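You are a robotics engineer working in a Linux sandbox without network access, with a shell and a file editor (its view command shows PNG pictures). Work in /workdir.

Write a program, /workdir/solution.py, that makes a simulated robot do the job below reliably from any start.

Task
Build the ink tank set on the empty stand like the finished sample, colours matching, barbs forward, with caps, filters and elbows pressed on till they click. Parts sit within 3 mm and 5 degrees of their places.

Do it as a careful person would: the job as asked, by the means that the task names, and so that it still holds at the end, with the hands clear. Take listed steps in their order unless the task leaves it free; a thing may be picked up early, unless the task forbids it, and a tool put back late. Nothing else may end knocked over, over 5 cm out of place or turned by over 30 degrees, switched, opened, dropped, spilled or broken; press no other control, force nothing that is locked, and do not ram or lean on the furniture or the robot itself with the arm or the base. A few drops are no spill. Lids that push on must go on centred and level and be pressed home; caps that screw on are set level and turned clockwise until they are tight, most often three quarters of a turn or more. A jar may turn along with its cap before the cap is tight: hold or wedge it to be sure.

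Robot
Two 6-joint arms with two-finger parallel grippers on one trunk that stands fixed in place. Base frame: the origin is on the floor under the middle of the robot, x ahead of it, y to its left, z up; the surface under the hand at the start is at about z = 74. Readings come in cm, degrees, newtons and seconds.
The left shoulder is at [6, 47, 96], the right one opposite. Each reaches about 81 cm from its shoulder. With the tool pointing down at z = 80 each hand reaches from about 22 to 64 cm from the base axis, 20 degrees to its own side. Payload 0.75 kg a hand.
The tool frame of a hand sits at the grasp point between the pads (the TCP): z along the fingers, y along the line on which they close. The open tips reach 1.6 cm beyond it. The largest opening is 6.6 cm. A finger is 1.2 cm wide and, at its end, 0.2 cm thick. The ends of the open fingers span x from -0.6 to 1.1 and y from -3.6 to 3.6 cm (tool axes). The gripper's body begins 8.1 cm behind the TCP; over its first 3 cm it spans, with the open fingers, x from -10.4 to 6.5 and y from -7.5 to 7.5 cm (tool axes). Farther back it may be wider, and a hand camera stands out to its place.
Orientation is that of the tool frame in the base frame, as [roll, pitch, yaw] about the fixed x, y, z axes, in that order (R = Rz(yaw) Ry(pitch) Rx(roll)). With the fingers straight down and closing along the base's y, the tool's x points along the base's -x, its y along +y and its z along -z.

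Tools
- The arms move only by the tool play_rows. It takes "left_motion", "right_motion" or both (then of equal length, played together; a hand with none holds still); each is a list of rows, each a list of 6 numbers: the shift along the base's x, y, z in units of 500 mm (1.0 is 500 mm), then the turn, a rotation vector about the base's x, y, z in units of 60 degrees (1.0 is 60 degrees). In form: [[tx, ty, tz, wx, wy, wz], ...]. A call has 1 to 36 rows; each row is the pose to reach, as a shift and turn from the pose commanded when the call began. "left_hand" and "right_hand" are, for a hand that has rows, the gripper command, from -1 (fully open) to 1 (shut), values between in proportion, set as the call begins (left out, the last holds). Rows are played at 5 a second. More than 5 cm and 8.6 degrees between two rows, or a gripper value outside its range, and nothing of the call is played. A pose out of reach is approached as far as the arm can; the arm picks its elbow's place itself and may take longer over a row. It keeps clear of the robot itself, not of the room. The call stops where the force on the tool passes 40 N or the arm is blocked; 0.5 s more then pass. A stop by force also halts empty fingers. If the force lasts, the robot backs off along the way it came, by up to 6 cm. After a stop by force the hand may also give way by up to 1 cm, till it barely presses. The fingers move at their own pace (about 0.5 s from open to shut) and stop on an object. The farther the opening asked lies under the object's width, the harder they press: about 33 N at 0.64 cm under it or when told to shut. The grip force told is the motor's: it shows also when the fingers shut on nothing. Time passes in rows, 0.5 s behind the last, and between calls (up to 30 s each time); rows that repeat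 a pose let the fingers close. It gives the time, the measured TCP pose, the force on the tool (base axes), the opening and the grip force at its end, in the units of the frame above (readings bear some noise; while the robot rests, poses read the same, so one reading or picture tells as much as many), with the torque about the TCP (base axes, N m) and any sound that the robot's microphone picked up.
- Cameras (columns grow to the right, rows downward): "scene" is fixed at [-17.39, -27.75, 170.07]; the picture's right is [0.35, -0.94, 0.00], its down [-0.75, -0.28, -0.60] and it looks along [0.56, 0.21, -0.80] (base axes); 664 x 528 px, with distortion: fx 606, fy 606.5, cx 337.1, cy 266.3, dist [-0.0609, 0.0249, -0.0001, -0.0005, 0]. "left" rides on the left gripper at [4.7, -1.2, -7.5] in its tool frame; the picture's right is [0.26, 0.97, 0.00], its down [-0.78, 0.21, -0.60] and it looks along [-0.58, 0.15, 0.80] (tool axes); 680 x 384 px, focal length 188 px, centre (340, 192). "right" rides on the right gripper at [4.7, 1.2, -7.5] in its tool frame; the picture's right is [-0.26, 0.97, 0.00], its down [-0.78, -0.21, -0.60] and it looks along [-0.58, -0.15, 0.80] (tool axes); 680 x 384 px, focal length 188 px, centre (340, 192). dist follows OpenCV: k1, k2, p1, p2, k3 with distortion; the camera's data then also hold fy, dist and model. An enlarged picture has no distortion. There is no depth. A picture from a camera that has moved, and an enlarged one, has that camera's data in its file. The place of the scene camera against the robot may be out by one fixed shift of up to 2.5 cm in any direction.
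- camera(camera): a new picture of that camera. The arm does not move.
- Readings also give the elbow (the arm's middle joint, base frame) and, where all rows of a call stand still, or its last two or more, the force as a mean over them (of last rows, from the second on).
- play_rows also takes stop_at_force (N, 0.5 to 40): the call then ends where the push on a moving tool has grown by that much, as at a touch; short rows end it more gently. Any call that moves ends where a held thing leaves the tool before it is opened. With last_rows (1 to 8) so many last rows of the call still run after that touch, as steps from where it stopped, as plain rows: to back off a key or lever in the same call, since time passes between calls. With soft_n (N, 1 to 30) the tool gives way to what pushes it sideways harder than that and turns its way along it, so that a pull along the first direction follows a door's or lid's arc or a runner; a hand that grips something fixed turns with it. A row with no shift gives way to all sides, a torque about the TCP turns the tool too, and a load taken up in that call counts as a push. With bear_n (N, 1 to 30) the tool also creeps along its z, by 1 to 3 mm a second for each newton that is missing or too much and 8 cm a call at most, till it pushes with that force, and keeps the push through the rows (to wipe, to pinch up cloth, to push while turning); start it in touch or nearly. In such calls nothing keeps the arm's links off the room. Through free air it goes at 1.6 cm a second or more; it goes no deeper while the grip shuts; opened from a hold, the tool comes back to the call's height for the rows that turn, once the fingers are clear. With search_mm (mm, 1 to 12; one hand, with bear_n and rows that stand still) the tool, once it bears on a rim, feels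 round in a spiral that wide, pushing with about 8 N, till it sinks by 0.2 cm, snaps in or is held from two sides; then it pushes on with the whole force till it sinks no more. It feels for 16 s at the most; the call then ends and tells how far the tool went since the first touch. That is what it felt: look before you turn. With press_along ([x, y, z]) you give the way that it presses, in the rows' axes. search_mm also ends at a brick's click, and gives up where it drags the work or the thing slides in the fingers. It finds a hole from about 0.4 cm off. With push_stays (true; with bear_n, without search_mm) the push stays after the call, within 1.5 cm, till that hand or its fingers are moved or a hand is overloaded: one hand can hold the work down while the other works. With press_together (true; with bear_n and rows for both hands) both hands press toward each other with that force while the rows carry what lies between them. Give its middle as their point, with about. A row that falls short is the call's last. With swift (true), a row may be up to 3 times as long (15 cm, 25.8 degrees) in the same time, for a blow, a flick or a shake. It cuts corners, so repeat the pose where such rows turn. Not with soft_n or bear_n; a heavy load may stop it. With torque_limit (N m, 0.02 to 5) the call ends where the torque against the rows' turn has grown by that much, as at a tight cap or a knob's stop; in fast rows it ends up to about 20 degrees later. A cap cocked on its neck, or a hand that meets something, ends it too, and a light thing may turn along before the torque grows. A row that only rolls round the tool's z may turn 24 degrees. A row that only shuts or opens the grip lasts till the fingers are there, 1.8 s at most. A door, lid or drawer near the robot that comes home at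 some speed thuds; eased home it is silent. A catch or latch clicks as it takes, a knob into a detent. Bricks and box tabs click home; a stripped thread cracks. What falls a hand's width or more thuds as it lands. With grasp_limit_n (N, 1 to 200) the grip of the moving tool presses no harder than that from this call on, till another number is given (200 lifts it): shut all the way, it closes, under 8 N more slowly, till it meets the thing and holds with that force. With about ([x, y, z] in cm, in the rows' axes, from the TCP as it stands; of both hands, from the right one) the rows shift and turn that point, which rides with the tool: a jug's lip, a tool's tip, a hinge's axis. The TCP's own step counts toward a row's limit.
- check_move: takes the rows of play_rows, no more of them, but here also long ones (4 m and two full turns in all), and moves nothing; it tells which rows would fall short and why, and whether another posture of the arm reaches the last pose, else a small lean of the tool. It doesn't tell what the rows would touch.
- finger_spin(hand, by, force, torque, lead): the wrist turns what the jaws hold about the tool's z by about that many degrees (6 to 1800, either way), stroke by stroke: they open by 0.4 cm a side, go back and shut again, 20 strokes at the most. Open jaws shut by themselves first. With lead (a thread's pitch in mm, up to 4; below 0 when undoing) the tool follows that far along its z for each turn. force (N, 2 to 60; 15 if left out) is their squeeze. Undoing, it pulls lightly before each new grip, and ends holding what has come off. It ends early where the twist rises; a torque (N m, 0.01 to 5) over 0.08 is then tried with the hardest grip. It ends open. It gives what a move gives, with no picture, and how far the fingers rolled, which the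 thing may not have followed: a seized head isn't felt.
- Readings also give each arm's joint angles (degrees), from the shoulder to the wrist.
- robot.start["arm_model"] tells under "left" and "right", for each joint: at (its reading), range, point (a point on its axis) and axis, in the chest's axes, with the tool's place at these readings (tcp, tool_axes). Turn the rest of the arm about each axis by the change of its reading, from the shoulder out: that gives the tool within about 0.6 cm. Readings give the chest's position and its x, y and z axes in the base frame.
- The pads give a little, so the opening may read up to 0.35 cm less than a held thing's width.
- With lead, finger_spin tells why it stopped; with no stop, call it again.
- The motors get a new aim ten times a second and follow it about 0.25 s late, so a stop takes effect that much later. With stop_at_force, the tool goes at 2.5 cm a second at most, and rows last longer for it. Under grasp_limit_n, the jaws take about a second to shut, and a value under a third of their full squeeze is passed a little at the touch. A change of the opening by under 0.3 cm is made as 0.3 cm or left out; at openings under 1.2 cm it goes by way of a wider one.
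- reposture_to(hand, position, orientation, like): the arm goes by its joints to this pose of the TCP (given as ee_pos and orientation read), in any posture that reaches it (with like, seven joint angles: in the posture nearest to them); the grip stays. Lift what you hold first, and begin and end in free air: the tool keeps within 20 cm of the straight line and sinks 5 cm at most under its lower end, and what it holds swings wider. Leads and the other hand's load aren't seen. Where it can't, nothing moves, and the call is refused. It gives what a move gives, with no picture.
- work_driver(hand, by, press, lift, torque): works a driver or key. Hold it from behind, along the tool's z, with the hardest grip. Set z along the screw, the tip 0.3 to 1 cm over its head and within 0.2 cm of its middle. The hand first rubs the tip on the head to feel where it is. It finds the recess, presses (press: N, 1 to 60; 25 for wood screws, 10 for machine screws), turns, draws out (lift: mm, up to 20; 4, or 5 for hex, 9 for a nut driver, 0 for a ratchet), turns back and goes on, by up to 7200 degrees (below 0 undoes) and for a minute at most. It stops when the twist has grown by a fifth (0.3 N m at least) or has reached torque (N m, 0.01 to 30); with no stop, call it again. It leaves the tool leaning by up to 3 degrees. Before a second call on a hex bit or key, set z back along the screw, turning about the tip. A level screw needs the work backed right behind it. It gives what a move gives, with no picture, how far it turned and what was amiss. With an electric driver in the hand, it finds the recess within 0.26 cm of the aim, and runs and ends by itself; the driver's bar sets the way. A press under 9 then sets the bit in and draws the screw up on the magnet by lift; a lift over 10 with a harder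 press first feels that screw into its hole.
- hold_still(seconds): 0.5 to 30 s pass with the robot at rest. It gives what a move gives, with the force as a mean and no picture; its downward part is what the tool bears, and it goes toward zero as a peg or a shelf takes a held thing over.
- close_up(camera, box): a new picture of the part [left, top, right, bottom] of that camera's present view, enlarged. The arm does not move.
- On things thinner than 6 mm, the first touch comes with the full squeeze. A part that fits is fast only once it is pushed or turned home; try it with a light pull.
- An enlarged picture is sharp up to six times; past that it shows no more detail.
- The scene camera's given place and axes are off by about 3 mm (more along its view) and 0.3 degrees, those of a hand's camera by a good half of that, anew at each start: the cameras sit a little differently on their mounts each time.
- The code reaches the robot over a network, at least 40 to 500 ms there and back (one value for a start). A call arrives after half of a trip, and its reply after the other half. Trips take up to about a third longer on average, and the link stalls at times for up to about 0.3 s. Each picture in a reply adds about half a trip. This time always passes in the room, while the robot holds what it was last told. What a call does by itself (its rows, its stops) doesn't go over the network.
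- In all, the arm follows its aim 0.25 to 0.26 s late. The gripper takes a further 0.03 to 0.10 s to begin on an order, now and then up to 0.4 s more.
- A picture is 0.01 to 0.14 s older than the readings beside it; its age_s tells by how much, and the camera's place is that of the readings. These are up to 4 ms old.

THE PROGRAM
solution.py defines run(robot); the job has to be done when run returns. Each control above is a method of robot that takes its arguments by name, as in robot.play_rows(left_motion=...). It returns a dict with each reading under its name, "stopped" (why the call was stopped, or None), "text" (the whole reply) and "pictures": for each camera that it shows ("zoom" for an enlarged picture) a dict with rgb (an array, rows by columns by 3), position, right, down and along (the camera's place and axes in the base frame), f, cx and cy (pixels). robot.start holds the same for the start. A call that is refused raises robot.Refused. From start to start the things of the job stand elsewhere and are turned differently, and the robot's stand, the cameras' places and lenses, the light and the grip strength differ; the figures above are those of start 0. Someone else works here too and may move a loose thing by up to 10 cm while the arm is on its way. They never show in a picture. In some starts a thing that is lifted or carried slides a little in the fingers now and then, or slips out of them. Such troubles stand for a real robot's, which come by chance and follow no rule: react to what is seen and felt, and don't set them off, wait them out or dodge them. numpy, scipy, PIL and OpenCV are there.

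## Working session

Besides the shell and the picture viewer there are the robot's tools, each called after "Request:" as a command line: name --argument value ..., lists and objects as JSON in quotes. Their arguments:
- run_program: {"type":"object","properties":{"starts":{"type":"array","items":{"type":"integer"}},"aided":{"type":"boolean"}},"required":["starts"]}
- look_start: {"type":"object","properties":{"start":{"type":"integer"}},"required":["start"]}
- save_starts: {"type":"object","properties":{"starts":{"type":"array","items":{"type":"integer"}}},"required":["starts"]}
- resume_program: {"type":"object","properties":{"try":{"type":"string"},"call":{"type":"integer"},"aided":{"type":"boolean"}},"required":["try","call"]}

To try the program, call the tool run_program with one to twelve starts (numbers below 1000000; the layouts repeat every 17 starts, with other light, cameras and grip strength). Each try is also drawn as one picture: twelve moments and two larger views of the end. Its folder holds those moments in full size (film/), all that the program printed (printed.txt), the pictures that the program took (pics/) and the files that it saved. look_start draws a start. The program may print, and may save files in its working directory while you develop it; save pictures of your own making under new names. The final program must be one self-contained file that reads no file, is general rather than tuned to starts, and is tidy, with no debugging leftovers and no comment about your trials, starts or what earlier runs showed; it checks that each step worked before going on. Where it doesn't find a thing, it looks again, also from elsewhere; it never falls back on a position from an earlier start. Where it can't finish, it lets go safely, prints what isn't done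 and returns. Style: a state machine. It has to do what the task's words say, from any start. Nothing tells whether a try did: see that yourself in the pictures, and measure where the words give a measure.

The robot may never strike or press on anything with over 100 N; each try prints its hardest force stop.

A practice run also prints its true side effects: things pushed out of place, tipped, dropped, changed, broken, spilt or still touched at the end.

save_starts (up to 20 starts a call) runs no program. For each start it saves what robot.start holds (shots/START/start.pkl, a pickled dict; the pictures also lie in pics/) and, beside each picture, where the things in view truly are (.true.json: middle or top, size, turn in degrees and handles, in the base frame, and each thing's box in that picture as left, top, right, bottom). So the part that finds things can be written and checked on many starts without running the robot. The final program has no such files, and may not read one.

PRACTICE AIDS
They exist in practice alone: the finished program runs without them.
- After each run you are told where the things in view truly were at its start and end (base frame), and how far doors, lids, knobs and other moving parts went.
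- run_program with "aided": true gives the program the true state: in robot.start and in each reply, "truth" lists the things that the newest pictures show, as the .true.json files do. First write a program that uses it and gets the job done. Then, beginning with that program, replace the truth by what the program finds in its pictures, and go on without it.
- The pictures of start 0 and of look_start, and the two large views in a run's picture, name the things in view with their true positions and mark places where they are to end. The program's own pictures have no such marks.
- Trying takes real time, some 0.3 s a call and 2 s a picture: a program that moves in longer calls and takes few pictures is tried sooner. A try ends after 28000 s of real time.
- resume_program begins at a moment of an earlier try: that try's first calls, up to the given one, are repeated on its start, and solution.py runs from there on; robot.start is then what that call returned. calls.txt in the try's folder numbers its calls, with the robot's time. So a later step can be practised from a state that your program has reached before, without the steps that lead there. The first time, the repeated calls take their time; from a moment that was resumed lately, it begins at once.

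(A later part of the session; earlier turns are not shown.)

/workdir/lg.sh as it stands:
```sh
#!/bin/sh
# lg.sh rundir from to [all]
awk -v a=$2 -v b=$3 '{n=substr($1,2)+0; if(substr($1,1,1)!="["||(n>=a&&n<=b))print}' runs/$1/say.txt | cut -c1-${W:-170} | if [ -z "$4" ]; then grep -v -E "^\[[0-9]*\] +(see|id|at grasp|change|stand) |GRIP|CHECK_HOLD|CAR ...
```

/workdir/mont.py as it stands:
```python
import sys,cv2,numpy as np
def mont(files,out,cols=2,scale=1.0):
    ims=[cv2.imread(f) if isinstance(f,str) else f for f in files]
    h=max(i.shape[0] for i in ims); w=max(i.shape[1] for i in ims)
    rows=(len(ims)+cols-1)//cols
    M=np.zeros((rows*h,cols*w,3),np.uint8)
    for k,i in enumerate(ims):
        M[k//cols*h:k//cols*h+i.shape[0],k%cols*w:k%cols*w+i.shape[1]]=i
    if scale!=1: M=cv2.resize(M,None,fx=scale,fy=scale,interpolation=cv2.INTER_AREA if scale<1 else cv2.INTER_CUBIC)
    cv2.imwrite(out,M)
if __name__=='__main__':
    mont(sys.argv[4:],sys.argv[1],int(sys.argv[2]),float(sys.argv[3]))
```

Request:
run_program --starts '[34,35,36,37,38,40,44,47]' --aided true

```text
start 34: the program ran to its end; ended at 1167 s after 749 calls; force stops 0; side effects: none; picture: runs/023_start34/film.png
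truly, at the start (base frame, cm): tank cover plate middle [46.0, -17.0, 75.1], turned 0.0 degrees; black square tank middle [47.9, 36.8, 78.8], turned -159.0 degrees; blue square tank middle [42.3, 3.2, 78.8], turned 171.0 degrees; red square tank middle [49.5, 14.0, 78.8], turned -147.0 degrees; yellow square tank middle [40.5, 41.3, 78.8], turned -179.0 degrees; black filler cap middle [32.8, -27.3, 74.8], turned 151.0 degrees; white disc filter middle [49.2, -26.7, 75.3], turned -169.0 degrees; black outlet elbow middle [33.9, -16.3, 75.0], turned -66.0 degrees; blue filler cap middle [54.1, -42.3, 74.8], turned -66.0 degrees; white disc filter middle [33.5, -11.6, 75.3], turned -168.0 degrees; blue outlet elbow middle [42.4, -25.1, 75.0], turned -13.0 degrees; red filler cap middle [39.6, -3.2, 74.8], turned 93.0 degrees; white disc filter middle [55.8, -47.6, 75.3], turned 154.0 degrees; red outlet elbow middle [37.4, -28.8, 74.6], turned 173.0 degrees; yellow filler cap middle [33.7, -32.7, 74.8], turned -145.0 degrees; white disc filter middle [37.8, -23.2, 75.3], turned -141.0 degrees
truly, at the end (base frame, cm): tank cover plate middle [55.3, -1.9, 83.7], turned -90.0 degrees; black square tank middle [55.3, 4.1, 79.4], turned -90.0 degrees; blue square tank middle [55.3, 0.1, 79.4], turned -90.0 degrees; red square tank middle [55.3, -4.0, 79.4], turned -90.0 degrees; yellow square tank middle [55.4, -8.0, 79.4], turned -90.0 degrees; black filler cap middle [54.0, 4.0, 84.3], turned -100.0 degrees; white disc filter middle [56.8, -8.0, 84.7], turned 100.0 degrees; black outlet elbow middle [50.4, 4.0, 76.4], turned -90.0 degrees; blue filler cap middle [54.0, 0.0, 84.3], turned -156.0 degrees; white disc filter middle [56.8, -4.0, 84.7], turned 26.0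 degrees; blue outlet elbow middle [50.4, 0.0, 76.4], turned -90.0 degrees; red filler cap middle [54.0, -4.0, 84.3], turned 3.0 degrees; white disc filter middle [56.8, 4.1, 84.7], turned 64.0 degrees; red outlet elbow middle [50.4, -4.0, 76.4], turned -89.0 degrees; yellow filler cap middle [54.0, -8.0, 84.3], turned 114.0 degrees; white disc filter middle [56.8, 0.1, 84.7], turned 83.0 degrees
The set is complete.

start 35: the program ran to its end; ended at 3351 s after 1704 calls; force stops 1, the hardest at 42 N; side effects: none; picture: runs/023_start35/film.png
truly, at the start (base frame, cm): tank cover plate middle [39.1, -0.5, 75.1], turned 17.0 degrees; black square tank middle [39.6, 27.6, 78.8], turned 147.0 degrees; blue square tank middle [42.0, 46.3, 78.8], turned -50.0 degrees; red square tank middle [55.1, 38.4, 78.8], turned -66.0 degrees; yellow square tank middle [40.3, 10.6, 78.8], turned 159.0 degrees; black filler cap middle [37.6, -16.7, 74.8], turned 158.0 degrees; white disc filter middle [39.6, -22.0, 75.3], turned 27.0 degrees; black outlet elbow middle [54.4, -45.9, 75.0], turned -179.0 degrees; blue filler cap middle [36.8, -32.0, 75.4], turned 9.0 degrees; white disc filter middle [42.1, -15.3, 75.3], turned -134.0 degrees; blue outlet elbow middle [50.8, -10.1, 75.0], turned -86.0 degrees; red filler cap middle [31.0, -16.1, 74.8], turned 45.0 degrees; white disc filter middle [52.9, -13.6, 75.3], turned -58.0 degrees; red outlet elbow middle [37.2, -9.1, 75.0], turned -36.0 degrees; yellow filler cap middle [51.7, -17.4, 74.8], turned 121.0 degrees; white disc filter middle [43.5, -10.4, 75.3], turned 48.0 degrees
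truly, at the end (base frame, cm): tank cover plate middle [55.5, 2.9, 83.7], turned -92.0 degrees; black square tank middle [55.6, 8.9, 79.4], turned -91.0 degrees; blue square tank middle [55.6, 4.9, 79.4], turned -91.0 degrees; yellow square tank middle [55.4, -3.1, 79.4], turned -91.0 degrees; black filler cap middle [54.3, 8.9, 84.3], turned -159.0 degrees; white disc filter middle [57.1, 8.9, 84.7], turned 46.0 degrees; black outlet elbow middle [50.6, 9.0, 76.4], turned -92.0 degrees; blue filler cap middle [54.2, 4.9, 84.3], turned -80.0 degrees; white disc filter middle [57.0, 4.9, 84.7], turned -29.0 degrees; blue outlet elbow middle [51.4, 5.4, 76.4], turned -91.0 degrees; red filler cap middle [54.1, 0.9, 84.3], turned 150.0 degrees; white disc filter middle [56.9, -3.1, 84.7], turned -120.0 degrees; red outlet elbow middle [50.4, 1.0, 76.4], turned -91.0 degrees; yellow filler cap middle [54.1, -3.1, 84.3], turned 90.0 degrees; white disc filter middle [56.9, 0.9, 84.7], turned 78.0 degrees; yellow outlet elbow middle [50.4, -3.0, 76.4], turned -91.0 degrees

start 36: the program ran to its end; ended at 1174 s after 721 calls; force stops 0; side effects: none; picture: runs/023_start36/film.png
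truly, at the start (base frame, cm): tank cover plate middle [36.5, 18.7, 75.1], turned -26.0 degrees; black square tank middle [28.5, 38.4, 78.8], turned -26.0 degrees; blue square tank middle [40.2, 29.6, 78.8], turned 49.0 degrees; red square tank middle [36.4, 5.7, 78.8], turned 64.0 degrees; yellow square tank middle [48.0, 47.4, 78.8], turned 77.0 degrees; black filler cap middle [42.4, -12.2, 74.8], turned 20.0 degrees; white disc filter middle [36.1, -11.4, 75.3], turned -9.0 degrees; black outlet elbow middle [39.7, -30.3, 75.6], turned 44.0 degrees; blue filler cap middle [26.1, -44.8, 74.8], turned -21.0 degrees; white disc filter middle [36.7, -5.6, 75.3], turned -129.0 degrees; blue outlet elbow middle [49.7, -36.6, 75.6], turned 123.0 degrees; red filler cap middle [28.9, -31.6, 74.8], turned 50.0 degrees; white disc filter middle [47.4, -22.6, 75.3], turned 99.0 degrees; red outlet elbow middle [34.2, -18.6, 75.0], turned 105.0 degrees; yellow filler cap middle [29.9, -43.2, 74.8], turned -89.0 degrees; white disc filter middle [48.0, -18.8, 75.3], turned 64.0 degrees
truly, at the end (base frame, cm): tank cover plate middle [50.0, 3.5, 83.7], turned -90.0 degrees; black square tank middle [50.0, 9.4, 79.4], turned -90.0 degrees; blue square tank middle [50.0, 5.5, 79.4], turned -90.0 degrees; red square tank middle [50.0, 1.5, 79.4], turned -90.0 degrees; yellow square tank middle [49.9, -2.6, 79.4], turned -90.0 degrees; black filler cap middle [48.7, 9.4, 84.3], turned 94.0 degrees; white disc filter middle [51.5, 5.5, 84.7], turned 81.0 degrees; black outlet elbow middle [45.0, 9.4, 76.4], turned -91.0 degrees; blue filler cap middle [48.7, 5.5, 84.3], turned -51.0 degrees; white disc filter middle [51.5, 1.5, 84.7], turned -129.0 degrees; blue outlet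 elbow middle [45.0, 5.4, 76.4], turned -90.0 degrees; red filler cap middle [48.7, 1.5, 84.3], turned -56.0 degrees; white disc filter middle [51.5, 9.4, 84.7], turned 173.0 degrees; red outlet elbow middle [45.0, 1.4, 76.4], turned -90.0 degrees; yellow filler cap middle [48.6, -2.6, 84.3], turned 135.0 degrees; white disc filter middle [51.4, -2.6, 84.7], turned 95.0 degrees
The set is complete.

start 37: the program ran to its end; ended at 1592 s after 935 calls; force stops 0; side effects: none; picture: runs/023_start37/film.png
truly, at the start (base frame, cm): tank cover plate middle [45.0, 2.6, 75.1], turned -75.0 degrees; black square tank middle [41.0, 16.8, 78.8], turned -29.0 degrees; blue square tank middle [41.7, 31.3, 78.8], turned -145.0 degrees; red square tank middle [41.3, 42.2, 78.8], turned 3.0 degrees; yellow square tank middle [56.2, 39.8, 78.8], turned -45.0 degrees; black filler cap middle [37.6, -35.0, 74.8], turned 145.0 degrees; white disc filter middle [45.7, -8.9, 75.3], turned -107.0 degrees; black outlet elbow middle [49.2, -14.4, 75.0], turned -25.0 degrees; blue filler cap middle [39.9, -18.4, 74.8], turned -77.0 degrees; white disc filter middle [58.6, -11.3, 75.3], turned 9.0 degrees; blue outlet elbow middle [42.0, -45.6, 75.0], turned 92.0 degrees; red filler cap middle [51.5, -30.2, 75.4], turned 89.0 degrees; white disc filter middle [37.6, -38.7, 75.3], turned -90.0 degrees; red outlet elbow middle [53.1, -9.3, 75.0], turned 119.0 degrees; yellow filler cap middle [54.9, -31.0, 75.4], turned -70.0 degrees; white disc filter middle [52.0, -19.1, 75.3], turned -77.0 degrees
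truly, at the end (base frame, cm): tank cover plate middle [60.5, 2.9, 83.7], turned -92.0 degrees; black square tank middle [60.8, 8.8, 79.4], turned -92.0 degrees; blue square tank middle [60.6, 4.8, 79.4], turned -92.0 degrees; red square tank middle [60.5, 0.8, 79.4], turned -92.0 degrees; yellow square tank middle [60.3, -3.2, 79.4], turned -92.0 degrees; black filler cap middle [59.4, 8.9, 84.3], turned -83.0 degrees; white disc filter middle [61.9, 0.8, 84.7], turned -110.0 degrees; black outlet elbow middle [55.8, 9.0, 76.4], turned -92.0 degrees; blue filler cap middle [59.3, 4.9, 84.3], turned 11.0 degrees; white disc filter middle [62.1, 4.8, 84.7], turned 51.0 degrees; blue outlet elbow middle [55.6, 5.0, 76.4], turned -93.0 degrees; red filler cap middle [59.1, 0.9, 84.3], turned 88.0 degrees; white disc filter middle [62.2, 8.8, 84.7], turned -18.0 degrees; red outlet elbow middle [55.4, 1.0, 76.4], turned -91.0 degrees; yellow filler cap middle [58.9, -3.1, 84.3], turned 34.0 degrees; white disc filter middle [61.7, -3.2, 84.7], turned -138.0 degrees
The set is complete.

start 38: the program ran to its end; ended at 1600 s after 866 calls; force stops 0; side effects: none; picture: runs/023_start38/film.png
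truly, at the start (base frame, cm): tank cover plate middle [31.4, 16.6, 75.1], turned 81.0 degrees; black square tank middle [36.6, 33.5, 78.8], turned 141.0 degrees; blue square tank middle [40.3, 23.2, 78.8], turned 22.0 degrees; red square tank middle [28.1, 41.7, 78.8], turned 77.0 degrees; yellow square tank middle [26.5, 34.7, 78.8], turned -117.0 degrees; black filler cap middle [24.7, -33.1, 74.8], turned 64.0 degrees; white disc filter middle [34.1, -6.3, 75.3], turned 173.0 degrees; black outlet elbow middle [33.6, -38.4, 75.6], turned 95.0 degrees; blue filler cap middle [26.1, -24.4, 74.8], turned 146.0 degrees; white disc filter middle [38.9, -51.9, 74.8], turned -140.0 degrees; blue outlet elbow middle [30.2, -38.8, 75.6], turned -23.0 degrees; red filler cap middle [27.6, 3.0, 74.8], turned 24.0 degrees; white disc filter middle [41.7, -21.7, 75.3], turned -170.0 degrees; red outlet elbow middle [34.7, -51.7, 75.0], turned -115.0 degrees; yellow filler cap middle [23.7, -49.9, 74.8], turned -173.0 degrees; white disc filter middle [31.4, -26.6, 75.3], turned -62.0 degrees
truly, at the end (base frame, cm): tank cover plate middle [45.1, -2.3, 83.7], turned -91.0 degrees; black square tank middle [45.1, 3.7, 79.4], turned -90.0 degrees; blue square tank middle [45.0, -0.3, 79.4], turned -90.0 degrees; red square tank middle [45.0, -4.3, 79.4], turned -90.0 degrees; yellow square tank middle [45.0, -8.3, 79.4], turned -90.0 degrees; black filler cap middle [43.7, 3.7, 84.3], turned -79.0 degrees; white disc filter middle [46.5, -4.3, 84.7], turned 172.0 degrees; black outlet elbow middle [40.0, 3.7, 76.4], turned -90.0 degrees; blue filler cap middle [43.6, -0.3, 84.3], turned -34.0 degrees; white disc filter middle [46.5, 3.7, 84.7], turned -9.0 degrees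; blue outlet elbow middle [40.0, -0.3, 76.4], turned -90.0 degrees; red filler cap middle [43.7, -4.3, 84.3], turned -23.0 degrees; white disc filter middle [46.4, -0.3, 84.7], turned -125.0 degrees; red outlet elbow middle [40.0, -4.3, 76.4], turned -90.0 degrees; yellow filler cap middle [43.6, -8.3, 84.3], turned 82.0 degrees; white disc filter middle [46.4, -8.3, 84.7], turned 133.0 degrees
The set is complete.

start 40: the program ran to its end; ended at 3207 s after 1379 calls; force stops 0; side effects: ts elbow cyan is still touched; picture: runs/023_start40/film.png
truly, at the start (base frame, cm): tank cover plate middle [32.1, -4.8, 75.1], turned -93.0 degrees; black square tank middle [25.9, 26.5, 78.8], turned -97.0 degrees; blue square tank middle [37.7, 41.7, 78.8], turned 146.0 degrees; red square tank middle [29.0, 9.3, 78.8], turned 13.0 degrees; yellow square tank middle [38.0, 25.7, 78.8], turned 105.0 degrees; black filler cap middle [27.5, -16.4, 74.8], turned 171.0 degrees; white disc filter middle [44.4, -24.3, 75.3], turned 82.0 degrees; black outlet elbow middle [35.6, -20.2, 75.0], turned -140.0 degrees; blue filler cap middle [38.0, -43.2, 75.4], turned 47.0 degrees; white disc filter middle [43.9, -38.3, 75.3], turned -160.0 degrees; blue outlet elbow middle [21.9, -25.2, 75.0], turned 144.0 degrees; red filler cap middle [31.8, -16.0, 74.8], turned -171.0 degrees; white disc filter middle [45.9, -45.7, 75.3], turned 132.0 degrees; red outlet elbow middle [22.5, -36.2, 75.0], turned 167.0 degrees; yellow filler cap middle [41.7, -10.4, 74.8], turned -147.0 degrees; white disc filter middle [24.0, -21.0, 75.3], turned 6.0 degrees
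truly, at the end (base frame, cm): tank cover plate middle [45.2, 2.7, 83.7], turned -90.0 degrees; black square tank middle [45.3, 8.8, 79.4], turned -90.0 degrees; blue square tank middle [45.3, 4.8, 79.4], turned -90.0 degrees; red square tank middle [45.2, 0.8, 79.4], turned -90.0 degrees; yellow square tank middle [45.2, -3.2, 79.4], turned -90.0 degrees; black filler cap middle [43.9, 8.8, 84.3], turned -98.0 degrees; white disc filter middle [46.7, 4.8, 84.7], turned 156.0 degrees; black outlet elbow middle [35.6, -20.2, 75.0], turned -140.0 degrees; blue filler cap middle [43.9, 4.8, 84.3], turned 106.0 degrees; white disc filter middle [46.6, -3.3, 84.7], turned 125.0 degrees; blue outlet elbow middle [39.6, 4.7, 79.1], turned -91.0 degrees; red filler cap middle [43.9, 0.8, 84.3], turned 82.0 degrees; white disc filter middle [46.7, 8.8, 84.7], turned -108.0 degrees; red outlet elbow middle [40.2, 0.8, 76.4], turned -90.0 degrees; yellow filler cap middle [43.8, -3.2, 84.3], turned -134.0 degrees; white disc filter middle [46.7, 0.8, 84.7], turned -145.0 degrees

start 44: the program ran to its end; ended at 1298 s after 766 calls; force stops 0; side effects: none; picture: runs/023_start44/film.png
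truly, at the start (base frame, cm): tank cover plate middle [29.6, 3.9, 75.1], turned -111.0 degrees; black square tank middle [35.5, 21.5, 78.8], turned 39.0 degrees; blue square tank middle [27.5, 21.7, 78.8], turned 84.0 degrees; red square tank middle [40.5, 46.0, 78.8], turned -63.0 degrees; yellow square tank middle [30.2, 34.3, 78.8], turned 172.0 degrees; black filler cap middle [27.0, -29.1, 75.4], turned 21.0 degrees; white disc filter middle [41.7, -34.6, 75.3], turned -35.0 degrees; black outlet elbow middle [32.2, -12.4, 75.0], turned -42.0 degrees; blue filler cap middle [44.4, -16.3, 74.8], turned -20.0 degrees; white disc filter middle [37.9, -11.1, 75.3], turned -148.0 degrees; blue outlet elbow middle [25.2, -12.6, 75.0], turned -72.0 degrees; red filler cap middle [38.6, -17.1, 74.8], turned -146.0 degrees; white disc filter middle [43.0, -23.8, 75.3], turned 174.0 degrees; red outlet elbow middle [21.4, 1.1, 75.0], turned -154.0 degrees; yellow filler cap middle [29.3, -8.4, 74.8], turned 116.0 degrees; white disc filter middle [32.2, -34.9, 75.9], turned -13.0 degrees
truly, at the end (base frame, cm): tank cover plate middle [45.0, 3.2, 83.7], turned -90.0 degrees; black square tank middle [45.0, 9.2, 79.4], turned -90.0 degrees; blue square tank middle [45.0, 5.2, 79.4], turned -90.0 degrees; red square tank middle [45.0, 1.2, 79.4], turned -90.0 degrees; yellow square tank middle [45.1, -2.8, 79.4], turned -89.0 degrees; black filler cap middle [43.7, 9.2, 84.3], turned 172.0 degrees; white disc filter middle [46.5, 9.2, 84.7], turned 41.0 degrees; black outlet elbow middle [40.1, 9.2, 76.4], turned -91.0 degrees; blue filler cap middle [43.7, 5.2, 84.3], turned -4.0 degrees; white disc filter middle [46.5, 1.2, 84.7], turned 106.0 degrees; blue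 outlet elbow middle [40.1, 5.2, 76.4], turned -89.0 degrees; red filler cap middle [43.7, 1.2, 84.3], turned 125.0 degrees; white disc filter middle [46.5, 5.2, 84.7], turned -126.0 degrees; red outlet elbow middle [40.1, 1.2, 76.4], turned -89.0 degrees; yellow filler cap middle [43.8, -2.8, 84.3], turned -17.0 degrees; white disc filter middle [46.6, -2.8, 84.7], turned -118.0 degrees
The set is complete.

start 47: the program ran to its end; ended at 1246 s after 755 calls; force stops 0; side effects: none; picture: runs/023_start47/film.png
truly, at the start (base frame, cm): tank cover plate middle [28.7, 4.4, 75.1], turned -70.0 degrees; black square tank middle [26.4, 41.6, 78.8], turned 63.0 degrees; blue square tank middle [38.0, 17.4, 78.8], turned 58.0 degrees; red square tank middle [41.0, 33.1, 78.8], turned -112.0 degrees; yellow square tank middle [37.4, 25.3, 78.8], turned 68.0 degrees; black filler cap middle [29.9, -26.2, 74.8], turned -160.0 degrees; white disc filter middle [34.6, -51.8, 75.3], turned 105.0 degrees; black outlet elbow middle [40.6, -47.6, 75.6], turned -89.0 degrees; blue filler cap middle [45.0, -47.2, 74.8], turned 0.0 degrees; white disc filter middle [39.9, -32.6, 75.9], turned 85.0 degrees; blue outlet elbow middle [35.5, -15.3, 75.0], turned 110.0 degrees; red filler cap middle [27.6, -43.4, 75.4], turned 93.0 degrees; white disc filter middle [34.8, -46.0, 75.9], turned 107.0 degrees; red outlet elbow middle [27.8, -11.2, 75.0], turned -108.0 degrees; yellow filler cap middle [24.1, -51.1, 74.8], turned -87.0 degrees; white disc filter middle [30.2, -32.7, 75.9], turned -179.0 degrees
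truly, at the end (base frame, cm): tank cover plate middle [45.2, -2.2, 83.7], turned -89.0 degrees; black square tank middle [45.2, 3.8, 79.4], turned -90.0 degrees; blue square tank middle [45.3, -0.2, 79.4], turned -90.0 degrees; red square tank middle [45.3, -4.2, 79.4], turned -90.0 degrees; yellow square tank middle [45.3, -8.2, 79.4], turned -90.0 degrees; black filler cap middle [43.9, 3.8, 84.3], turned 139.0 degrees; white disc filter middle [46.7, 3.8, 84.7], turned -105.0 degrees; black outlet elbow middle [40.3, 3.8, 76.4], turned -89.0 degrees; blue filler cap middle [43.9, -0.2, 84.3], turned -76.0 degrees; white disc filter middle [46.7, -0.2, 84.7], turned -171.0 degrees; blue outlet elbow middle [40.3, -0.2, 76.4], turned -89.0 degrees; red filler cap middle [44.0, -4.2, 84.3], turned -86.0 degrees; white disc filter middle [46.8, -8.2, 84.7], turned -56.0 degrees; red outlet elbow middle [40.3, -4.2, 76.4], turned -89.0 degrees; yellow filler cap middle [44.0, -8.2, 84.3], turned 139.0 degrees; white disc filter middle [46.8, -4.2, 84.7], turned 46.0 degrees
The set is complete.
```

```bash
cd /workdir && cp -r src src_023; for s in 34 35 36 37 38 40 44 47; do echo == $s; grep -E "SETBACK|TEXT|TAMP|STRAIGHTEN|SEARCH|END|PARTS|Trace" runs/023_start$s/say.txt | grep -v "heard: snap *$" | cut -c1-150; done
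```

```text
== 34
[116] PARTS 18 bla-cap 0.23 bla-elb 0.26 bla-tan 0.10 blu-cap 0.21 blu-elb 0.24 blu-tan 0.10 gre-peg 0.13 gre-pla 0.20 red-cap 0.24 red-elb 0.16 red-t
[469] TAMP white filter t=707 cpu=162
[568]    TEXT the left tool went since the first touch: [0.14, -0.07, -0.63] | stopped in row 1 (left hand): it sank and bears again, or is held from 
[617]    TEXT the right tool went since the first touch: [-0.13, -0.01, -0.67] | stopped in row 1 (right hand): it sank and bears again, or is held fr
[647]    TEXT the right tool went since the first touch: [-0.14, 0.16, -0.67] | stopped in row 1 (right hand): it sank and bears again, or is held fro
[693]    TEXT the right tool went since the first touch: [-0.15, 0.05, -0.68] | stopped in row 1 (right hand): it sank and bears again, or is held fro
[749] END real 1954 cpu 247
== 35
[117] PARTS 18 bla-cap 0.27 bla-elb 0.21 bla-tan 0.04 blu-cap 0.19 blu-elb 0.26 blu-tan 0.14 gre-peg 0.16 gre-pla 0.24 red-cap 0.20 red-elb 0.27 red-t
[171]    TEXT the left tool went since the first touch: [-0.32, 0.05, -1.99] | stopped in row 1 (left hand): it sank and bears again, or is held from 
[251] SETBACK grey plate the stand is not where it was
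[257] SETBACK grey plate the stand is not to be seen
[261] SETBACK grey plate the stand is not where it was
[267] SETBACK grey plate the stand is not to be seen
[335]    TEXT the right tool went since the first touch: [-0.07, 0.05, -0.59] | stopped in row 1 (right hand): it sank and bears again, or is held fro
[669] TAMP red elbow t=1231 cpu=332
[727]    TEXT the left tool went since the first touch: [0.65, 0.21, -0.7] | stopped in row 1 (left hand): it sank and bears again, or is held from tw
[734] TAMP blue elbow t=1349 cpu=344
[775] SETBACK blue elbow it does not click
[778]    TEXT stopped in row 3 (left hand): the force on the tool passed its limit at 42 N (the readings are from after the stop); the commanded pose 
[778] SETBACK blue elbow stopped in row 3 (left hand): the force on the tool passed its limit at 42 N (the readings are from after the stop); the comm
[781] SETBACK blue elbow it is not where it was
[781] SEARCH blue elbow t=1414 cpu=348
[857] SEARCH blue elbow t=1559 cpu=417
[945] SEARCH yellow elbow t=1797 cpu=559
[1012] SEARCH yellow elbow t=1899 cpu=618
[1093]    TEXT the right tool went since the first touch: [-0.21, -0.02, -0.67] | stopped in row 1 (right hand): it sank and bears again, or is held f
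[1101] SEARCH yellow elbow t=2067 cpu=689
[1177] SEARCH yellow elbow t=2239 cpu=767
[1256] SEARCH black elbow t=2406 cpu=823
[1322] SEARCH black elbow t=2524 cpu=900
[1409] SEARCH black elbow t=2682 cpu=976
[1487] SEARCH black elbow t=2862 cpu=1069
[1553] SEARCH black elbow t=3014 cpu=1138
[1625] SEARCH black elbow t=3173 cpu=1216
[1704] END real 4950 cpu 1310
== 36
[103] PARTS 18 bla-cap 0.26 bla-elb 0.21 bla-tan 0.18 blu-cap 0.14 blu-elb 0.18 blu-tan 0.22 gre-peg 0.14 gre-pla 0.21 red-cap 0.17 red-elb 0.17 red-t
[128]    TEXT the left tool went since the first touch: [-0.34, 0.33, -2.03] | stopped in row 1 (left hand): it sank and bears again, or is held from 
[403]    TEXT the right tool went since the first touch: [-0.18, -0.33, -0.48] | stopped in row 1 (right hand): it sank and bears again, or is held fr
[560] TAMP red elbow t=904 cpu=165
[721] END real 1816 cpu 201
== 37
[135] PARTS 18 bla-cap 0.22 bla-elb 0.23 bla-tan 0.11 blu-cap 0.20 blu-elb 0.24 blu-tan 0.16 gre-peg 0.13 gre-pla 0.12 red-cap 0.17 red-elb 0.20 red-t
[189] SETBACK blue tank it does not go home
[197] SETBACK blue tank it has moved in the fingers
[301] SETBACK black tank it does not go home
[309] SETBACK black tank it has moved in the fingers
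[315] SETBACK black tank it has moved in the fingers
[407]    TEXT the right tool went since the first touch: [-0.15, -0.12, -0.62] | stopped in row 1 (right hand): it sank and bears again, or is held fr
[421] SETBACK blue cap the grip has missed
[547]    TEXT the left tool went since the first touch: [0.05, -0.04, -0.1] | heard: snap | stopped in row 1 (left hand): it sank and bears again, or 
[586] SETBACK white filter it is not where it was
[586] SEARCH white filter t=958 cpu=199
[732]    TEXT the left tool went since the first touch: [0.32, -0.03, -0.63] | stopped in row 1 (left hand): it sank and bears again, or is held from 
[790] TAMP red elbow t=1324 cpu=246
[928]    TEXT the left tool went since the first touch: [-0.11, 0.12, -0.68] | stopped in row 1 (left hand): it sank and bears again, or is held from 
[935] END real 2337 cpu 281
== 38
[121] PARTS 18 bla-cap 0.06 bla-elb 0.21 bla-tan 0.21 blu-cap 0.24 blu-elb 0.22 blu-tan 0.09 gre-peg 0.20 gre-pla 0.16 red-cap 0.18 red-elb 0.21 red-t
[148]    TEXT the left tool went since the first touch: [0.13, 0.27, -0.16]
[148] SETBACK red tank it does not go in
[168] SETBACK red tank it does not go home
[225] SETBACK blue tank it has moved in the fingers
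[318] SETBACK grey plate the stand is not where it was
[324] SETBACK grey plate the stand is not where it was
[394]    TEXT the right tool went since the first touch: [0.03, 0.03, -0.68] | heard: snap | stopped in row 1 (right hand): it sank and bears again, o
[464] SETBACK black cap it lies otherwise
[486]    TEXT the right tool went since the first touch: [0.0, 0.31, 0.04]
[486] SETBACK black cap it does not go in
[641]    TEXT the right tool went since the first touch: [0.09, 0.13, -0.62] | stopped in row 1 (right hand): it sank and bears again, or is held from
[719]    TEXT the right tool went since the first touch: [-0.27, -0.23, -0.47] | stopped in row 1 (right hand): it sank and bears again, or is held fr
[719] SETBACK blue elbow it does not go in
[770] TAMP yellow elbow t=1444 cpu=1361
[799] STRAIGHTEN yellow elbow t=1480 cpu=1364
[808] STRAIGHTEN yellow elbow t=1494 cpu=1366
[812]    TEXT heard: pop
[866] END real 3580 cpu 1383
== 40
[123] PARTS 18 bla-cap 0.27 bla-elb 0.22 bla-tan 0.12 blu-cap 0.23 blu-elb 0.20 blu-tan 0.00 gre-peg 0.09 gre-pla 0.20 red-cap 0.28 red-elb 0.25 red-t
[157] SETBACK blue tank it is not where it was
[157] SEARCH blue tank t=291 cpu=113
[262] SEARCH blue tank t=540 cpu=314
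[392] SEARCH yellow tank t=890 cpu=531
[491] SEARCH yellow tank t=1141 cpu=730
[615] SEARCH yellow tank t=1479 cpu=930
[726] SEARCH yellow tank t=1796 cpu=1133
[824] SETBACK black tank it is not where it was
[824] SEARCH black tank t=2122 cpu=1351
[862] SETBACK blue tank it does not go home
[880] SETBACK blue tank it does not go home
[967] SETBACK grey plate the stand is not where it was
[973] SETBACK grey plate the stand is not where it was
[988] SETBACK grey plate it is not where it was
[988] SEARCH grey plate t=2477 cpu=1448
[1069]    TEXT the right tool went since the first touch: [-0.04, -0.06, -0.55] | stopped in row 1 (right hand): it sank and bears again, or is held f
[1379] END real 5049 cpu 1553
== 44
[110] PARTS 18 bla-cap 0.16 bla-elb 0.23 bla-tan 0.13 blu-cap 0.23 blu-elb 0.22 blu-tan 0.14 gre-peg 0.10 gre-pla 0.16 red-cap 0.27 red-elb 0.13 red-t
[248]    TEXT the left tool went since the first touch: [0.37, -0.15, 0.0]
[248] SETBACK grey plate it does not go in
[264]    TEXT the left tool went since the first touch: [-0.7, -0.24, 0.05]
[264] SETBACK grey plate it does not go in
[289] SETBACK grey plate the stand is not where it was
[295] SETBACK grey plate the stand is not where it was
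[529]    TEXT the right tool went since the first touch: [0.24, 0.18, -0.62] | stopped in row 1 (right hand): it sank and bears again, or is held from
[608] TAMP red elbow t=1030 cpu=228
[708]    TEXT the right tool went since the first touch: [-0.23, -0.13, -0.56] | stopped in row 1 (right hand): it sank and bears again, or is held fr
[759]    TEXT the left tool went since the first touch: [-0.18, 0.1, -0.67] | stopped in row 1 (left hand): it sank and bears again, or is held from t
[766] END real 2177 cpu 268
== 47
[108] PARTS 18 bla-cap 0.22 bla-elb 0.22 bla-tan 0.06 blu-cap 0.21 blu-elb 0.16 blu-tan 0.06 gre-peg 0.06 gre-pla 0.15 red-cap 0.18 red-elb 0.21 red-t
[170] SETBACK blue tank it does not go home
[191]    TEXT the left tool went since the first touch: [0.1, -0.39, -0.2]
[191] SETBACK blue tank it does not go in
[315]    TEXT the right tool went since the first touch: [0.02, -0.46, -1.54] | stopped in row 1 (right hand): it sank and bears again, or is held fro
[543]    TEXT the right tool went since the first touch: [0.03, -0.26, -0.62] | stopped in row 1 (right hand): it sank and bears again, or is held fro
[660] TAMP blue elbow t=1088 cpu=192
[755] END real 2030 cpu 219
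```

View /workdir/runs/023_start35/film.png

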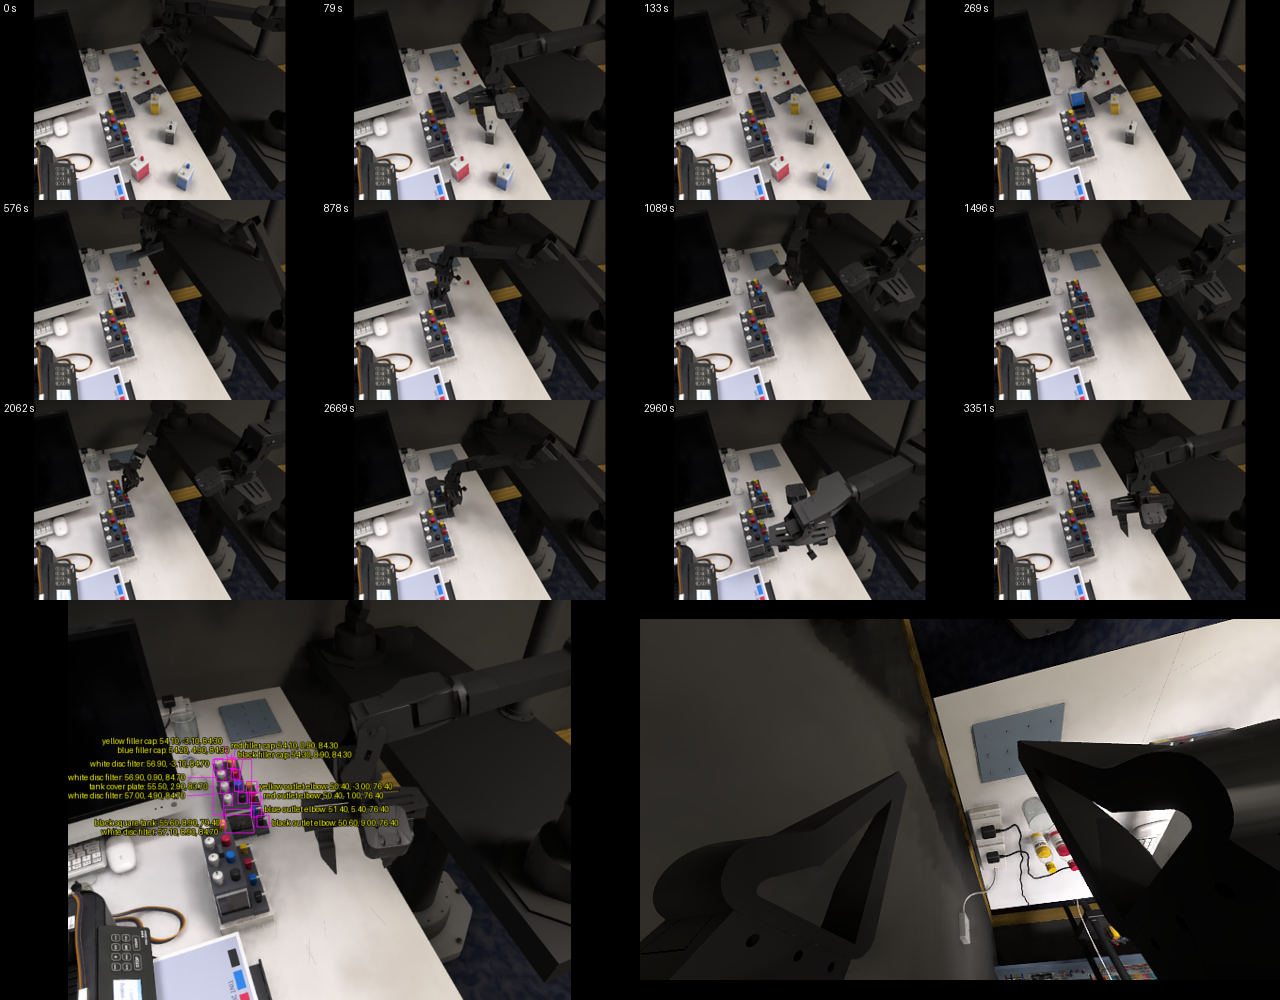

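```bash
cd /workdir && ./lg.sh 023_start35 715 782 all | cut -c1-140
```

```text
[715]   see held 0.87 n108 s0.3 [ 0.1 -0.  -0.2  0.3  0.1 -0.2]
[716]   see set 0.80 n598 s1.6 [ 0.1 -0.1  1.2 -0.2  0.4 -0.3]
[718]   see held 0.89 n108 s0.1 [ 0.  -0.  -0.1  0.1  0.  -0.1]
[719]   see set 0.78 n704 s1.7 [0.2 0.1 0.9 0.  0.5 0.2]
[723]   settle 1.2 1.3 0.6
[723]   over [ 2.5 -1.5 16.4 -0.7 -0.5 -0. ] F[ 1.7 -2.8  0.4]
[723] INSERT blue elbow t=1320 cpu=344
[724]   sunk [ 1.5  1.2  8.7 -0.1 -0.4 -0.2] F[-4.9  4.1 10.6]
[725]   sunk [ 1.6  1.1  8.7 -0.1 -0.5 -0.1] F[-0.3  0.8 13.1]
[727]    TEXT the left tool went since the first touch: [0.65, 0.21, -0.7] | stopped in row 1 (left hand): it sank and bears again, or is he
[727]   felt [ 8.   3.7  1.6  0.8 -0.  -0.8] F[-0.8  1.7  0.7]
[727] PRESS blue elbow t=1339 cpu=344
[728]   pushed 12 [-0.3 -0.  -0.1 -0.2  0.1  0.1] [-0.8  2.1 13.9]
[729]   pushed 19 [-0.4  0.1 -0.2 -0.3  0.1  0.2] [ 6.3 -6.1 17.4]
[730]   pushed 26 [-0.4  0.1 -0.3 -0.4  0.   0.2] [ 4.6 -3.  21.1]
[732]   see held 0.78 n108 s0.1 [ 0.  -0.  -0.1 -0.1  0.  -0. ]
[732]   sits [ 7.6  3.8  1.4  0.5  0.1 -0.7] F[ 3.8 -3.9  4.5]
[734] TAMP blue elbow t=1349 cpu=344
[735]   see elbow 0.81 n162 s3.3 [ 7.8  3.8  0.5  0.1 -0.  -1. ]
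[741]   on top [-1.8  0.2 20.4] [-5.1  5.6  7.1]
[743]   pushed 15 [-0.5  0.4 -0.3 -0.2  0.1  0.1] [ 2.8 -4.3 14.8]
[744]   pushed 22 [-0.9  0.7 -0.3 -0.6  0.1  0.3] [ 7.5 -8.1 18.2]
[745]   pushed 29 [-1.7  1.2 -0.2 -0.6  0.4  0.6] [ 1.1 -0.6 24.9]
[746]   pushed 36 [-1.8  1.1 -0.2 -0.7  0.4  0.6] [ 5.5 -4.6 31.5]
[750]   see elbow 0.86 n160 s4.4 [7.6 4.2 1.2 0.1 0.2 0.2]
[755]   on top [-0.8  0.2 24.4] [-1.5  1.5  2.9]
[757]   pushed 15 [-2.3  2.4 -5.   0.1  0.5  0.3] [ 4.2 -5.6 13.4]
[761]   see elbow 0.61 n162 s3.3 [ 7.7  4.1 -0.1 -0.2 -0.   0.3]
[767]   on top [-1.4  1.3 20.9] [-6.1  5.8  4.1]
[769]   pushed 15 [-0.1  0.2 -0.3 -0.   0.1 -0. ] [ 3.7 -3.4 15.2]
[770]   pushed 22 [-1.7  0.9 -0.2 -0.1  0.3  0.4] [ 1.6 -2.6 20.4]
[771]   pushed 29 [-2.   1.1 -0.2 -0.3  0.4  0.4] [ 3.3 -2.7 25.6]
[772]   pushed 36 [-2.5  1.4 -0.3 -0.4  0.5  0.7] [ 1.7 -2.  31.6]
[775] SETBACK blue elbow it does not click
[775] LOCATE blue elbow t=1404 cpu=345
[775]   plan blue elbow 4.6 14 | l1.3 [52.  6.] h-0 l40 c1.6 > [51.  5.] h-1 l40 c0.6
[777]   id [-4.2  2.5  2.6] blue elbow 0.22 t1; white filter -0.31 t0;
[777]   change [ 1.84 -0.12  1.48  0.35  0.19  0.34]
[777] GRIP blue elbow t=1408 cpu=346
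[778]    TEXT stopped in row 3 (left hand): the force on the tool passed its limit at 42 N (the readings are from after the stop); the comma
[778] SETBACK blue elbow stopped in row 3 (left hand): the force on the tool passed its limit at 42 N (the readings are from after the stop)
[778] RECOVER blue elbow t=1410 cpu=346
[779] CHOOSE blue elbow t=1412 cpu=346
[779] LOCATE blue elbow t=1412 cpu=346
[779]   plan blue elbow 4.5 14 | l1.3 [52.  6.] h-0 l34 c1.6 > [51.  5.] h-1 l35 c0.4
[781]   id [-3.5  2.1  1. ] black elbow -0.19 t0; white filter -0.21 t90;
[781] SETBACK blue elbow it is not where it was
[781] CHOOSE blue elbow t=1414 cpu=348
[781] SEARCH blue elbow t=1414 cpu=348
```

```bash
cd /workdir && cat q.py; python3 q.py 023_start35 772 781 | cut -c1-200; python3 mont.py m.png 2 0.7 runs/023_start35/d0777_id.jpg runs/023_start35/d0781_id.jpg runs/023_start35/d0726_rim.jpg runs/023_start35/d0742_tamp.jpg
```

```text
import pickle,sys,numpy as np
from lib import *
np.set_printoptions(precision=2,suppress=True,linewidth=200)
L=pickle.load(open(f'runs/{sys.argv[1]}/log.pkl','rb')); off=int(sys.argv[4]) if len(sys.argv)>4 else 0
for n in range(int(sys.argv[2]),int(sys.argv[3])+1):
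    name,kw,r=L[n-off]
    if name=='close_up': print(n,'pic'); continue
    s='left' if 'left_motion' in kw else 'right'
    print(n,s[0],len(kw[s+'_motion']),np.array(kw[s+'_motion'][-1])*([50]*3+[60]*3),r[s+'_ee_pos'],r[s+'_joint angles'],'F',r[s+'_wrist_force'],r[s+'_ft_torque'],r[s+'_finger_gap'],[l for l in r['text'].split('\n') if not l.startswith(('left','right','chest','time','stops so'))])
772 l 6 [-0.42  0.39 -1.02  0.78  1.04  0.2 ] [51.55, 4.56, 79.6] [48.9, 57.6, 0.0, 50.1, -21.9, 59.4, 53.0] F [1.7, -2.0, 31.6] [-0.18, 0.15, 0.07] 0.0 []
773 l 2 [ 2.07 -1.97  6.24 -5.12 -5.74 -0.35] [51.59, 4.53, 79.64] [48.9, 57.7, 0.0, 50.0, -22.0, 59.4, 53.3] F [1.7, -0.6, 1.8] [-0.02, 0.0, 0.04] 0.0 []
774 l 5 [ 0.2  -0.33  3.29 -1.05 -0.79  0.51] [51.55, 4.58, 81.64] [48.9, 56.0, 0.0, 49.2, -21.3, 62.0, 52.5] F [-0.3, -0.4, -3.5] [-0.08, -0.09, -0.03] 0.0 []
775 l 1 [0. 0. 0. 0. 0. 0.] [51.63, 4.48, 81.97] [48.9, 55.7, 0.0, 49.1, -21.3, 61.8, 52.5] F [0.7, -1.9, -2.8] [0.0, 0.03, 0.03] 2.7 []
776 l 12 [ -1.33  -0.58  -1.92  -0.53 -19.1   -4.38] [51.21, 3.26, 85.3] [54.3, 46.1, 0.0, 70.6, -54.4, 43.4, 81.3] F [-15.9, 11.8, 25.8] [0.5, -0.05, 0.47] 2.81 []
777 pic
778 l 6 [-0.46 -0.43 -4.45  0.2   2.83  0.35] [51.43, 3.21, 85.48] [54.2, 46.3, 0.0, 70.2, -54.8, 43.6, 81.7] F [-3.6, 0.6, 5.0] [0.02, 0.05, 0.09] 2.76 ['stopped in row 3 (left hand): the force on th
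779 l 5 [ 0.14 -0.19  2.73 -0.97 -0.69  0.39] [51.14, 3.13, 86.47] [54.4, 45.2, 0.0, 70.0, -53.0, 44.5, 79.7] F [0.6, -1.5, -2.6] [-0.08, -0.06, -0.11] 2.7 []
780 l 7 [-0.51  0.97 -6.82  3.99  9.04  0.52] [50.92, 3.81, 82.16] [53.0, 49.9, 0.0, 66.0, -43.0, 46.5, 71.3] F [1.6, -1.3, 1.7] [0.08, 0.07, 0.13] 2.7 []
781 pic
```

View /workdir/m.png

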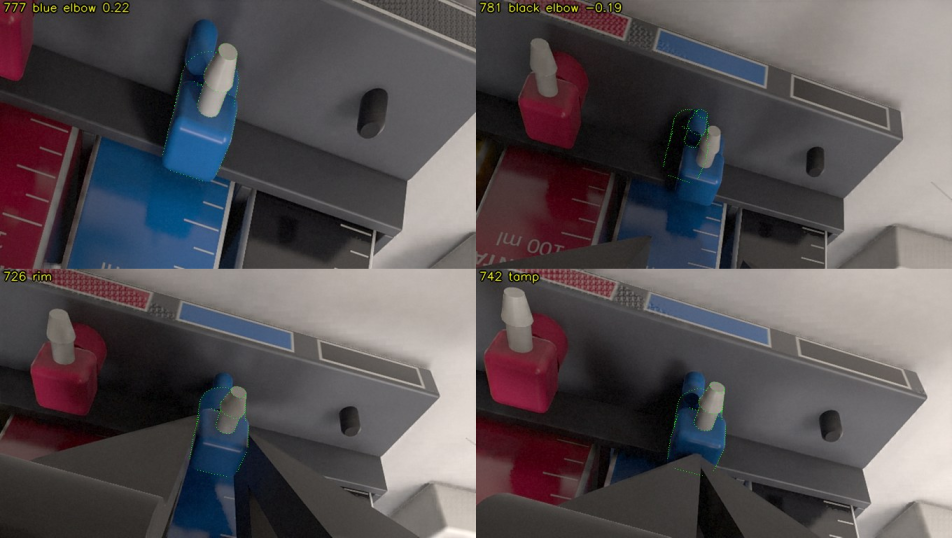

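```bash
cd /workdir && ./lg.sh 023_start38 755 818 all | cut -c1-130; grep -E "^\[[0-9]+\] [A-Z_]+ .*cpu" runs/023_start38/say.txt | awk '{c=substr($NF,5); if(c-p>20) print prev, "->", c-p; p=c; prev=$0}'
```

```text
[755]   see set 0.79 n473 s1.8 [-0.2  0.2 -0.6  0.2  0.4  0. ]
[757]   see held 0.91 n106 s0.0 [ 0.  0. -0.  0.  0. -0.]
[758]   see set 0.81 n525 s1.7 [ 0.  -0.5 -0.6  0.2  0.4  0. ]
[761]   settle 1.8 0.3
[761]   over [ 1.1  1.  12.6  0.7 -0.4 -0.1] F[ 0.9  1.  -0.4]
[761] INSERT yellow elbow t=1431 cpu=1361
[762]   sunk [-0.6 -0.2  5.2  0.3  0.  -0.2] F[0.7 0.  2.9]
[763]   sunk [-0.8 -0.3  2.9  0.1  0.2 -0.1] F[0.4 2.3 3.7]
[763] PRESS yellow elbow t=1435 cpu=1361
[764]   pushed 12 [ 0.1  0.1 -0.9  0.2  0.1 -0. ] [5.1 4.7 7.9]
[765]   pushed 19 [ 0.1  0.1 -1.1  0.4  0.1 -0.2] [ 6.3  8.5 12.7]
[766]   pushed 26 [ 0.1  0.1 -1.1  0.5  0.1 -0.7] [ 8.1  7.  16. ]
[768]   see held 0.91 n106 s0.2 [ 0.1  0.  -0.2 -0.1 -0.1  0.2]
[768]   sits [-0.8 -0.   2.2  0.8  0.1 -0.9] F[0.3 2.3 2.2]
[770] TAMP yellow elbow t=1444 cpu=1361
[771]   see elbow 0.94 n160 s0.6 [-0.7  0.2  2.7 -0.   0.1 -1. ]
[778]   on top [-3.2 -4.3 18.6] [-3.3 -2.8  9.8]
[780]   pushed 15 [-1.4 -1.  -1.2 -0.2  0.2 -0.2] [ 0.7  1.1 14.4]
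[781]   pushed 22 [-1.4 -1.1 -1.3 -0.   0.2 -0.4] [ 2.7  2.1 19.2]
[782]   pushed 29 [-1.6 -1.2 -1.4  0.1  0.5 -0.7] [ 4.8  5.3 24.3]
[783]   pushed 36 [-1.6 -1.2 -1.5  0.2  0.4 -0.7] [ 3.8  3.8 30.8]
[787]   see elbow 0.93 n149 s1.1 [-0.2  0.5  2.5  0.   0.  -4.5]
[792]   on top [-0.6 -3.6 19.3] [-3.8 -5.  11.4]
[794]    TEXT heard: snap
[794]   pushed 15 [-0.9 -0.7 -1.3 -0.1  0.3 -0.2] [ 3.5  3.  12.9]
[797] INSPECT yellow elbow t=1480 cpu=1362
[798]   see set 0.75 n752 s1.7 [ 0.1 -0.2 -0.4  0.1  0.3 -0. ]
[799]   see elbow 0.94 n156 s0.7 [-0.9  0.   0.1  0.1  0.1 -4.6]
[799]   PLACED yellow elbow [-0.88 -0.39  0.11  0.08  0.05 -4.6 ]
[799] STRAIGHTEN yellow elbow t=1480 cpu=1364
[804]   turned [ 0.16  0.35 -0.08  0.8   0.19  2.36]
[806] INSPECT yellow elbow t=1494 cpu=1364
[807]   see set 0.79 n670 s0.5 [-0.2 -0.1 -0.2  0.1  0.4  0. ]
[808]   see elbow 0.93 n162 s0.5 [-0.4  0.   0.1  0.  -0.  -2.6]
[808]   PLACED yellow elbow [-0.45 -0.21  0.11  0.04 -0.01 -2.56]
[808] STRAIGHTEN yellow elbow t=1494 cpu=1366
[812]    TEXT heard: pop
[812]   turned [ 0.1  -0.4  -0.28  0.32  0.09  1.42]
[813]    TEXT heard: snap
[814] INSPECT yellow elbow t=1506 cpu=1366
[815]   see set 0.82 n648 s1.8 [ 0.4  0.4 -0.3 -0.   0.5 -0. ]
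[816]   see elbow 0.93 n160 s0.5 [-0.5 -0.6 -0.5  0.  -0.1 -1. ]
[816]   PLACED yellow elbow [-0.52 -0.66 -0.53  0.02 -0.07 -1.01]
[816] CHOOSE yellow elbow t=1506 cpu=1369
[816] LOCATE black elbow t=1506 cpu=1369
[816]   plan black elbow 5.8 29 | r1.3 [ 33. -38.] h6 l5 c0.1 > [29. -8.] h90 l5 c0.0 | l1.3 [29. -8.] h-90 l15 c0.1 > [41.  4.] h
[818]   see peg board 0.73 n542 s2.1 [-3.2  2.5 -1.4 -0.4 -1.  -0.7]
[34] SURVEY  t=75 cpu=14 -> 95
[318] FIND_STAND grey plate t=552 cpu=141 -> 27
[324] FIND_STAND grey plate t=589 cpu=169 -> 22
[461] LOCATE black cap t=832 cpu=213 -> 966
[596] LOCATE white filter t=1092 cpu=1206 -> 58
[607] CARRY white filter t=1140 cpu=1264 -> 49
```

```bash
cd /workdir && grep -h " plan " runs/023_start*/say.txt | awk '$6>400' | cut -c1-250
```

```text
[575]   plan red elbow 14.6 637 | r2.4 [ 38. -30.] h151 l34 c4.3 > [ 47. -12.] h-30 l55 c4.8 | r1.3 [ 47. -12.] h60 l20 c0.3 > [51. -4.] h0 l20 c0.1
[925]   plan yellow elbow 18.1 2845 | r2.4 [ 36. -41.] h145 l34 c7.5 > [36.  1.] h120 l55 c5.0 | r1.3 [36.  1.] h30 l25 c0.3 > [51. -3.] h-1 l25 c0.3
[361]   plan red cap 8.2 485 | r1.6 [ 51. -31.] h90 l0 c1.9 > [ 40. -11.] h150 l0 c0.0 | r1.6 [ 40. -11.] h120 l40 c0.6 > [59.  1.] h44 l40 c0.7
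[461]   plan black cap 19.1 91846 | r1.6 [ 25. -33.] h15 l15 c0.1 > [ 26. -16.] h0 l15 c0.1 | r1.6 [ 26. -16.] h0 l40 c2.9 > [ 33. -17.] h120 l50 c3.4 | r1.6 [ 33. -17.] h120 l40 c2.8 > [44.  4.] h-1 l50 c2.4
[596]   plan white filter 8.6 9628 | r1.7 [ 38. -51.] h-40 l5 c0.0 > [ 24. -16.] h0 l5 c0.0 | r1.7 [ 24. -16.] h0 l35 c0.9 > [47.  4.] h-1 l55 c2.7
[607]   plan white filter 8.6 5251 | r1.6 [ 38. -51.] h-39 l6 c0.0 > [ 29. -17.] h90 l4 c0.0 | r1.7 [ 29. -17.] h90 l35 c0.9 > [47.  4.] h-1 l55 c2.7
[561]   plan red elbow 10.0 473 | l2.4 [22.  1.] h-154 l35 c2.4 > [29.  9.] h90 l35 c2.4 | l1.3 [29.  9.] h-180 l15 c0.1 > [41.  2.] h1 l15 c0.1
```

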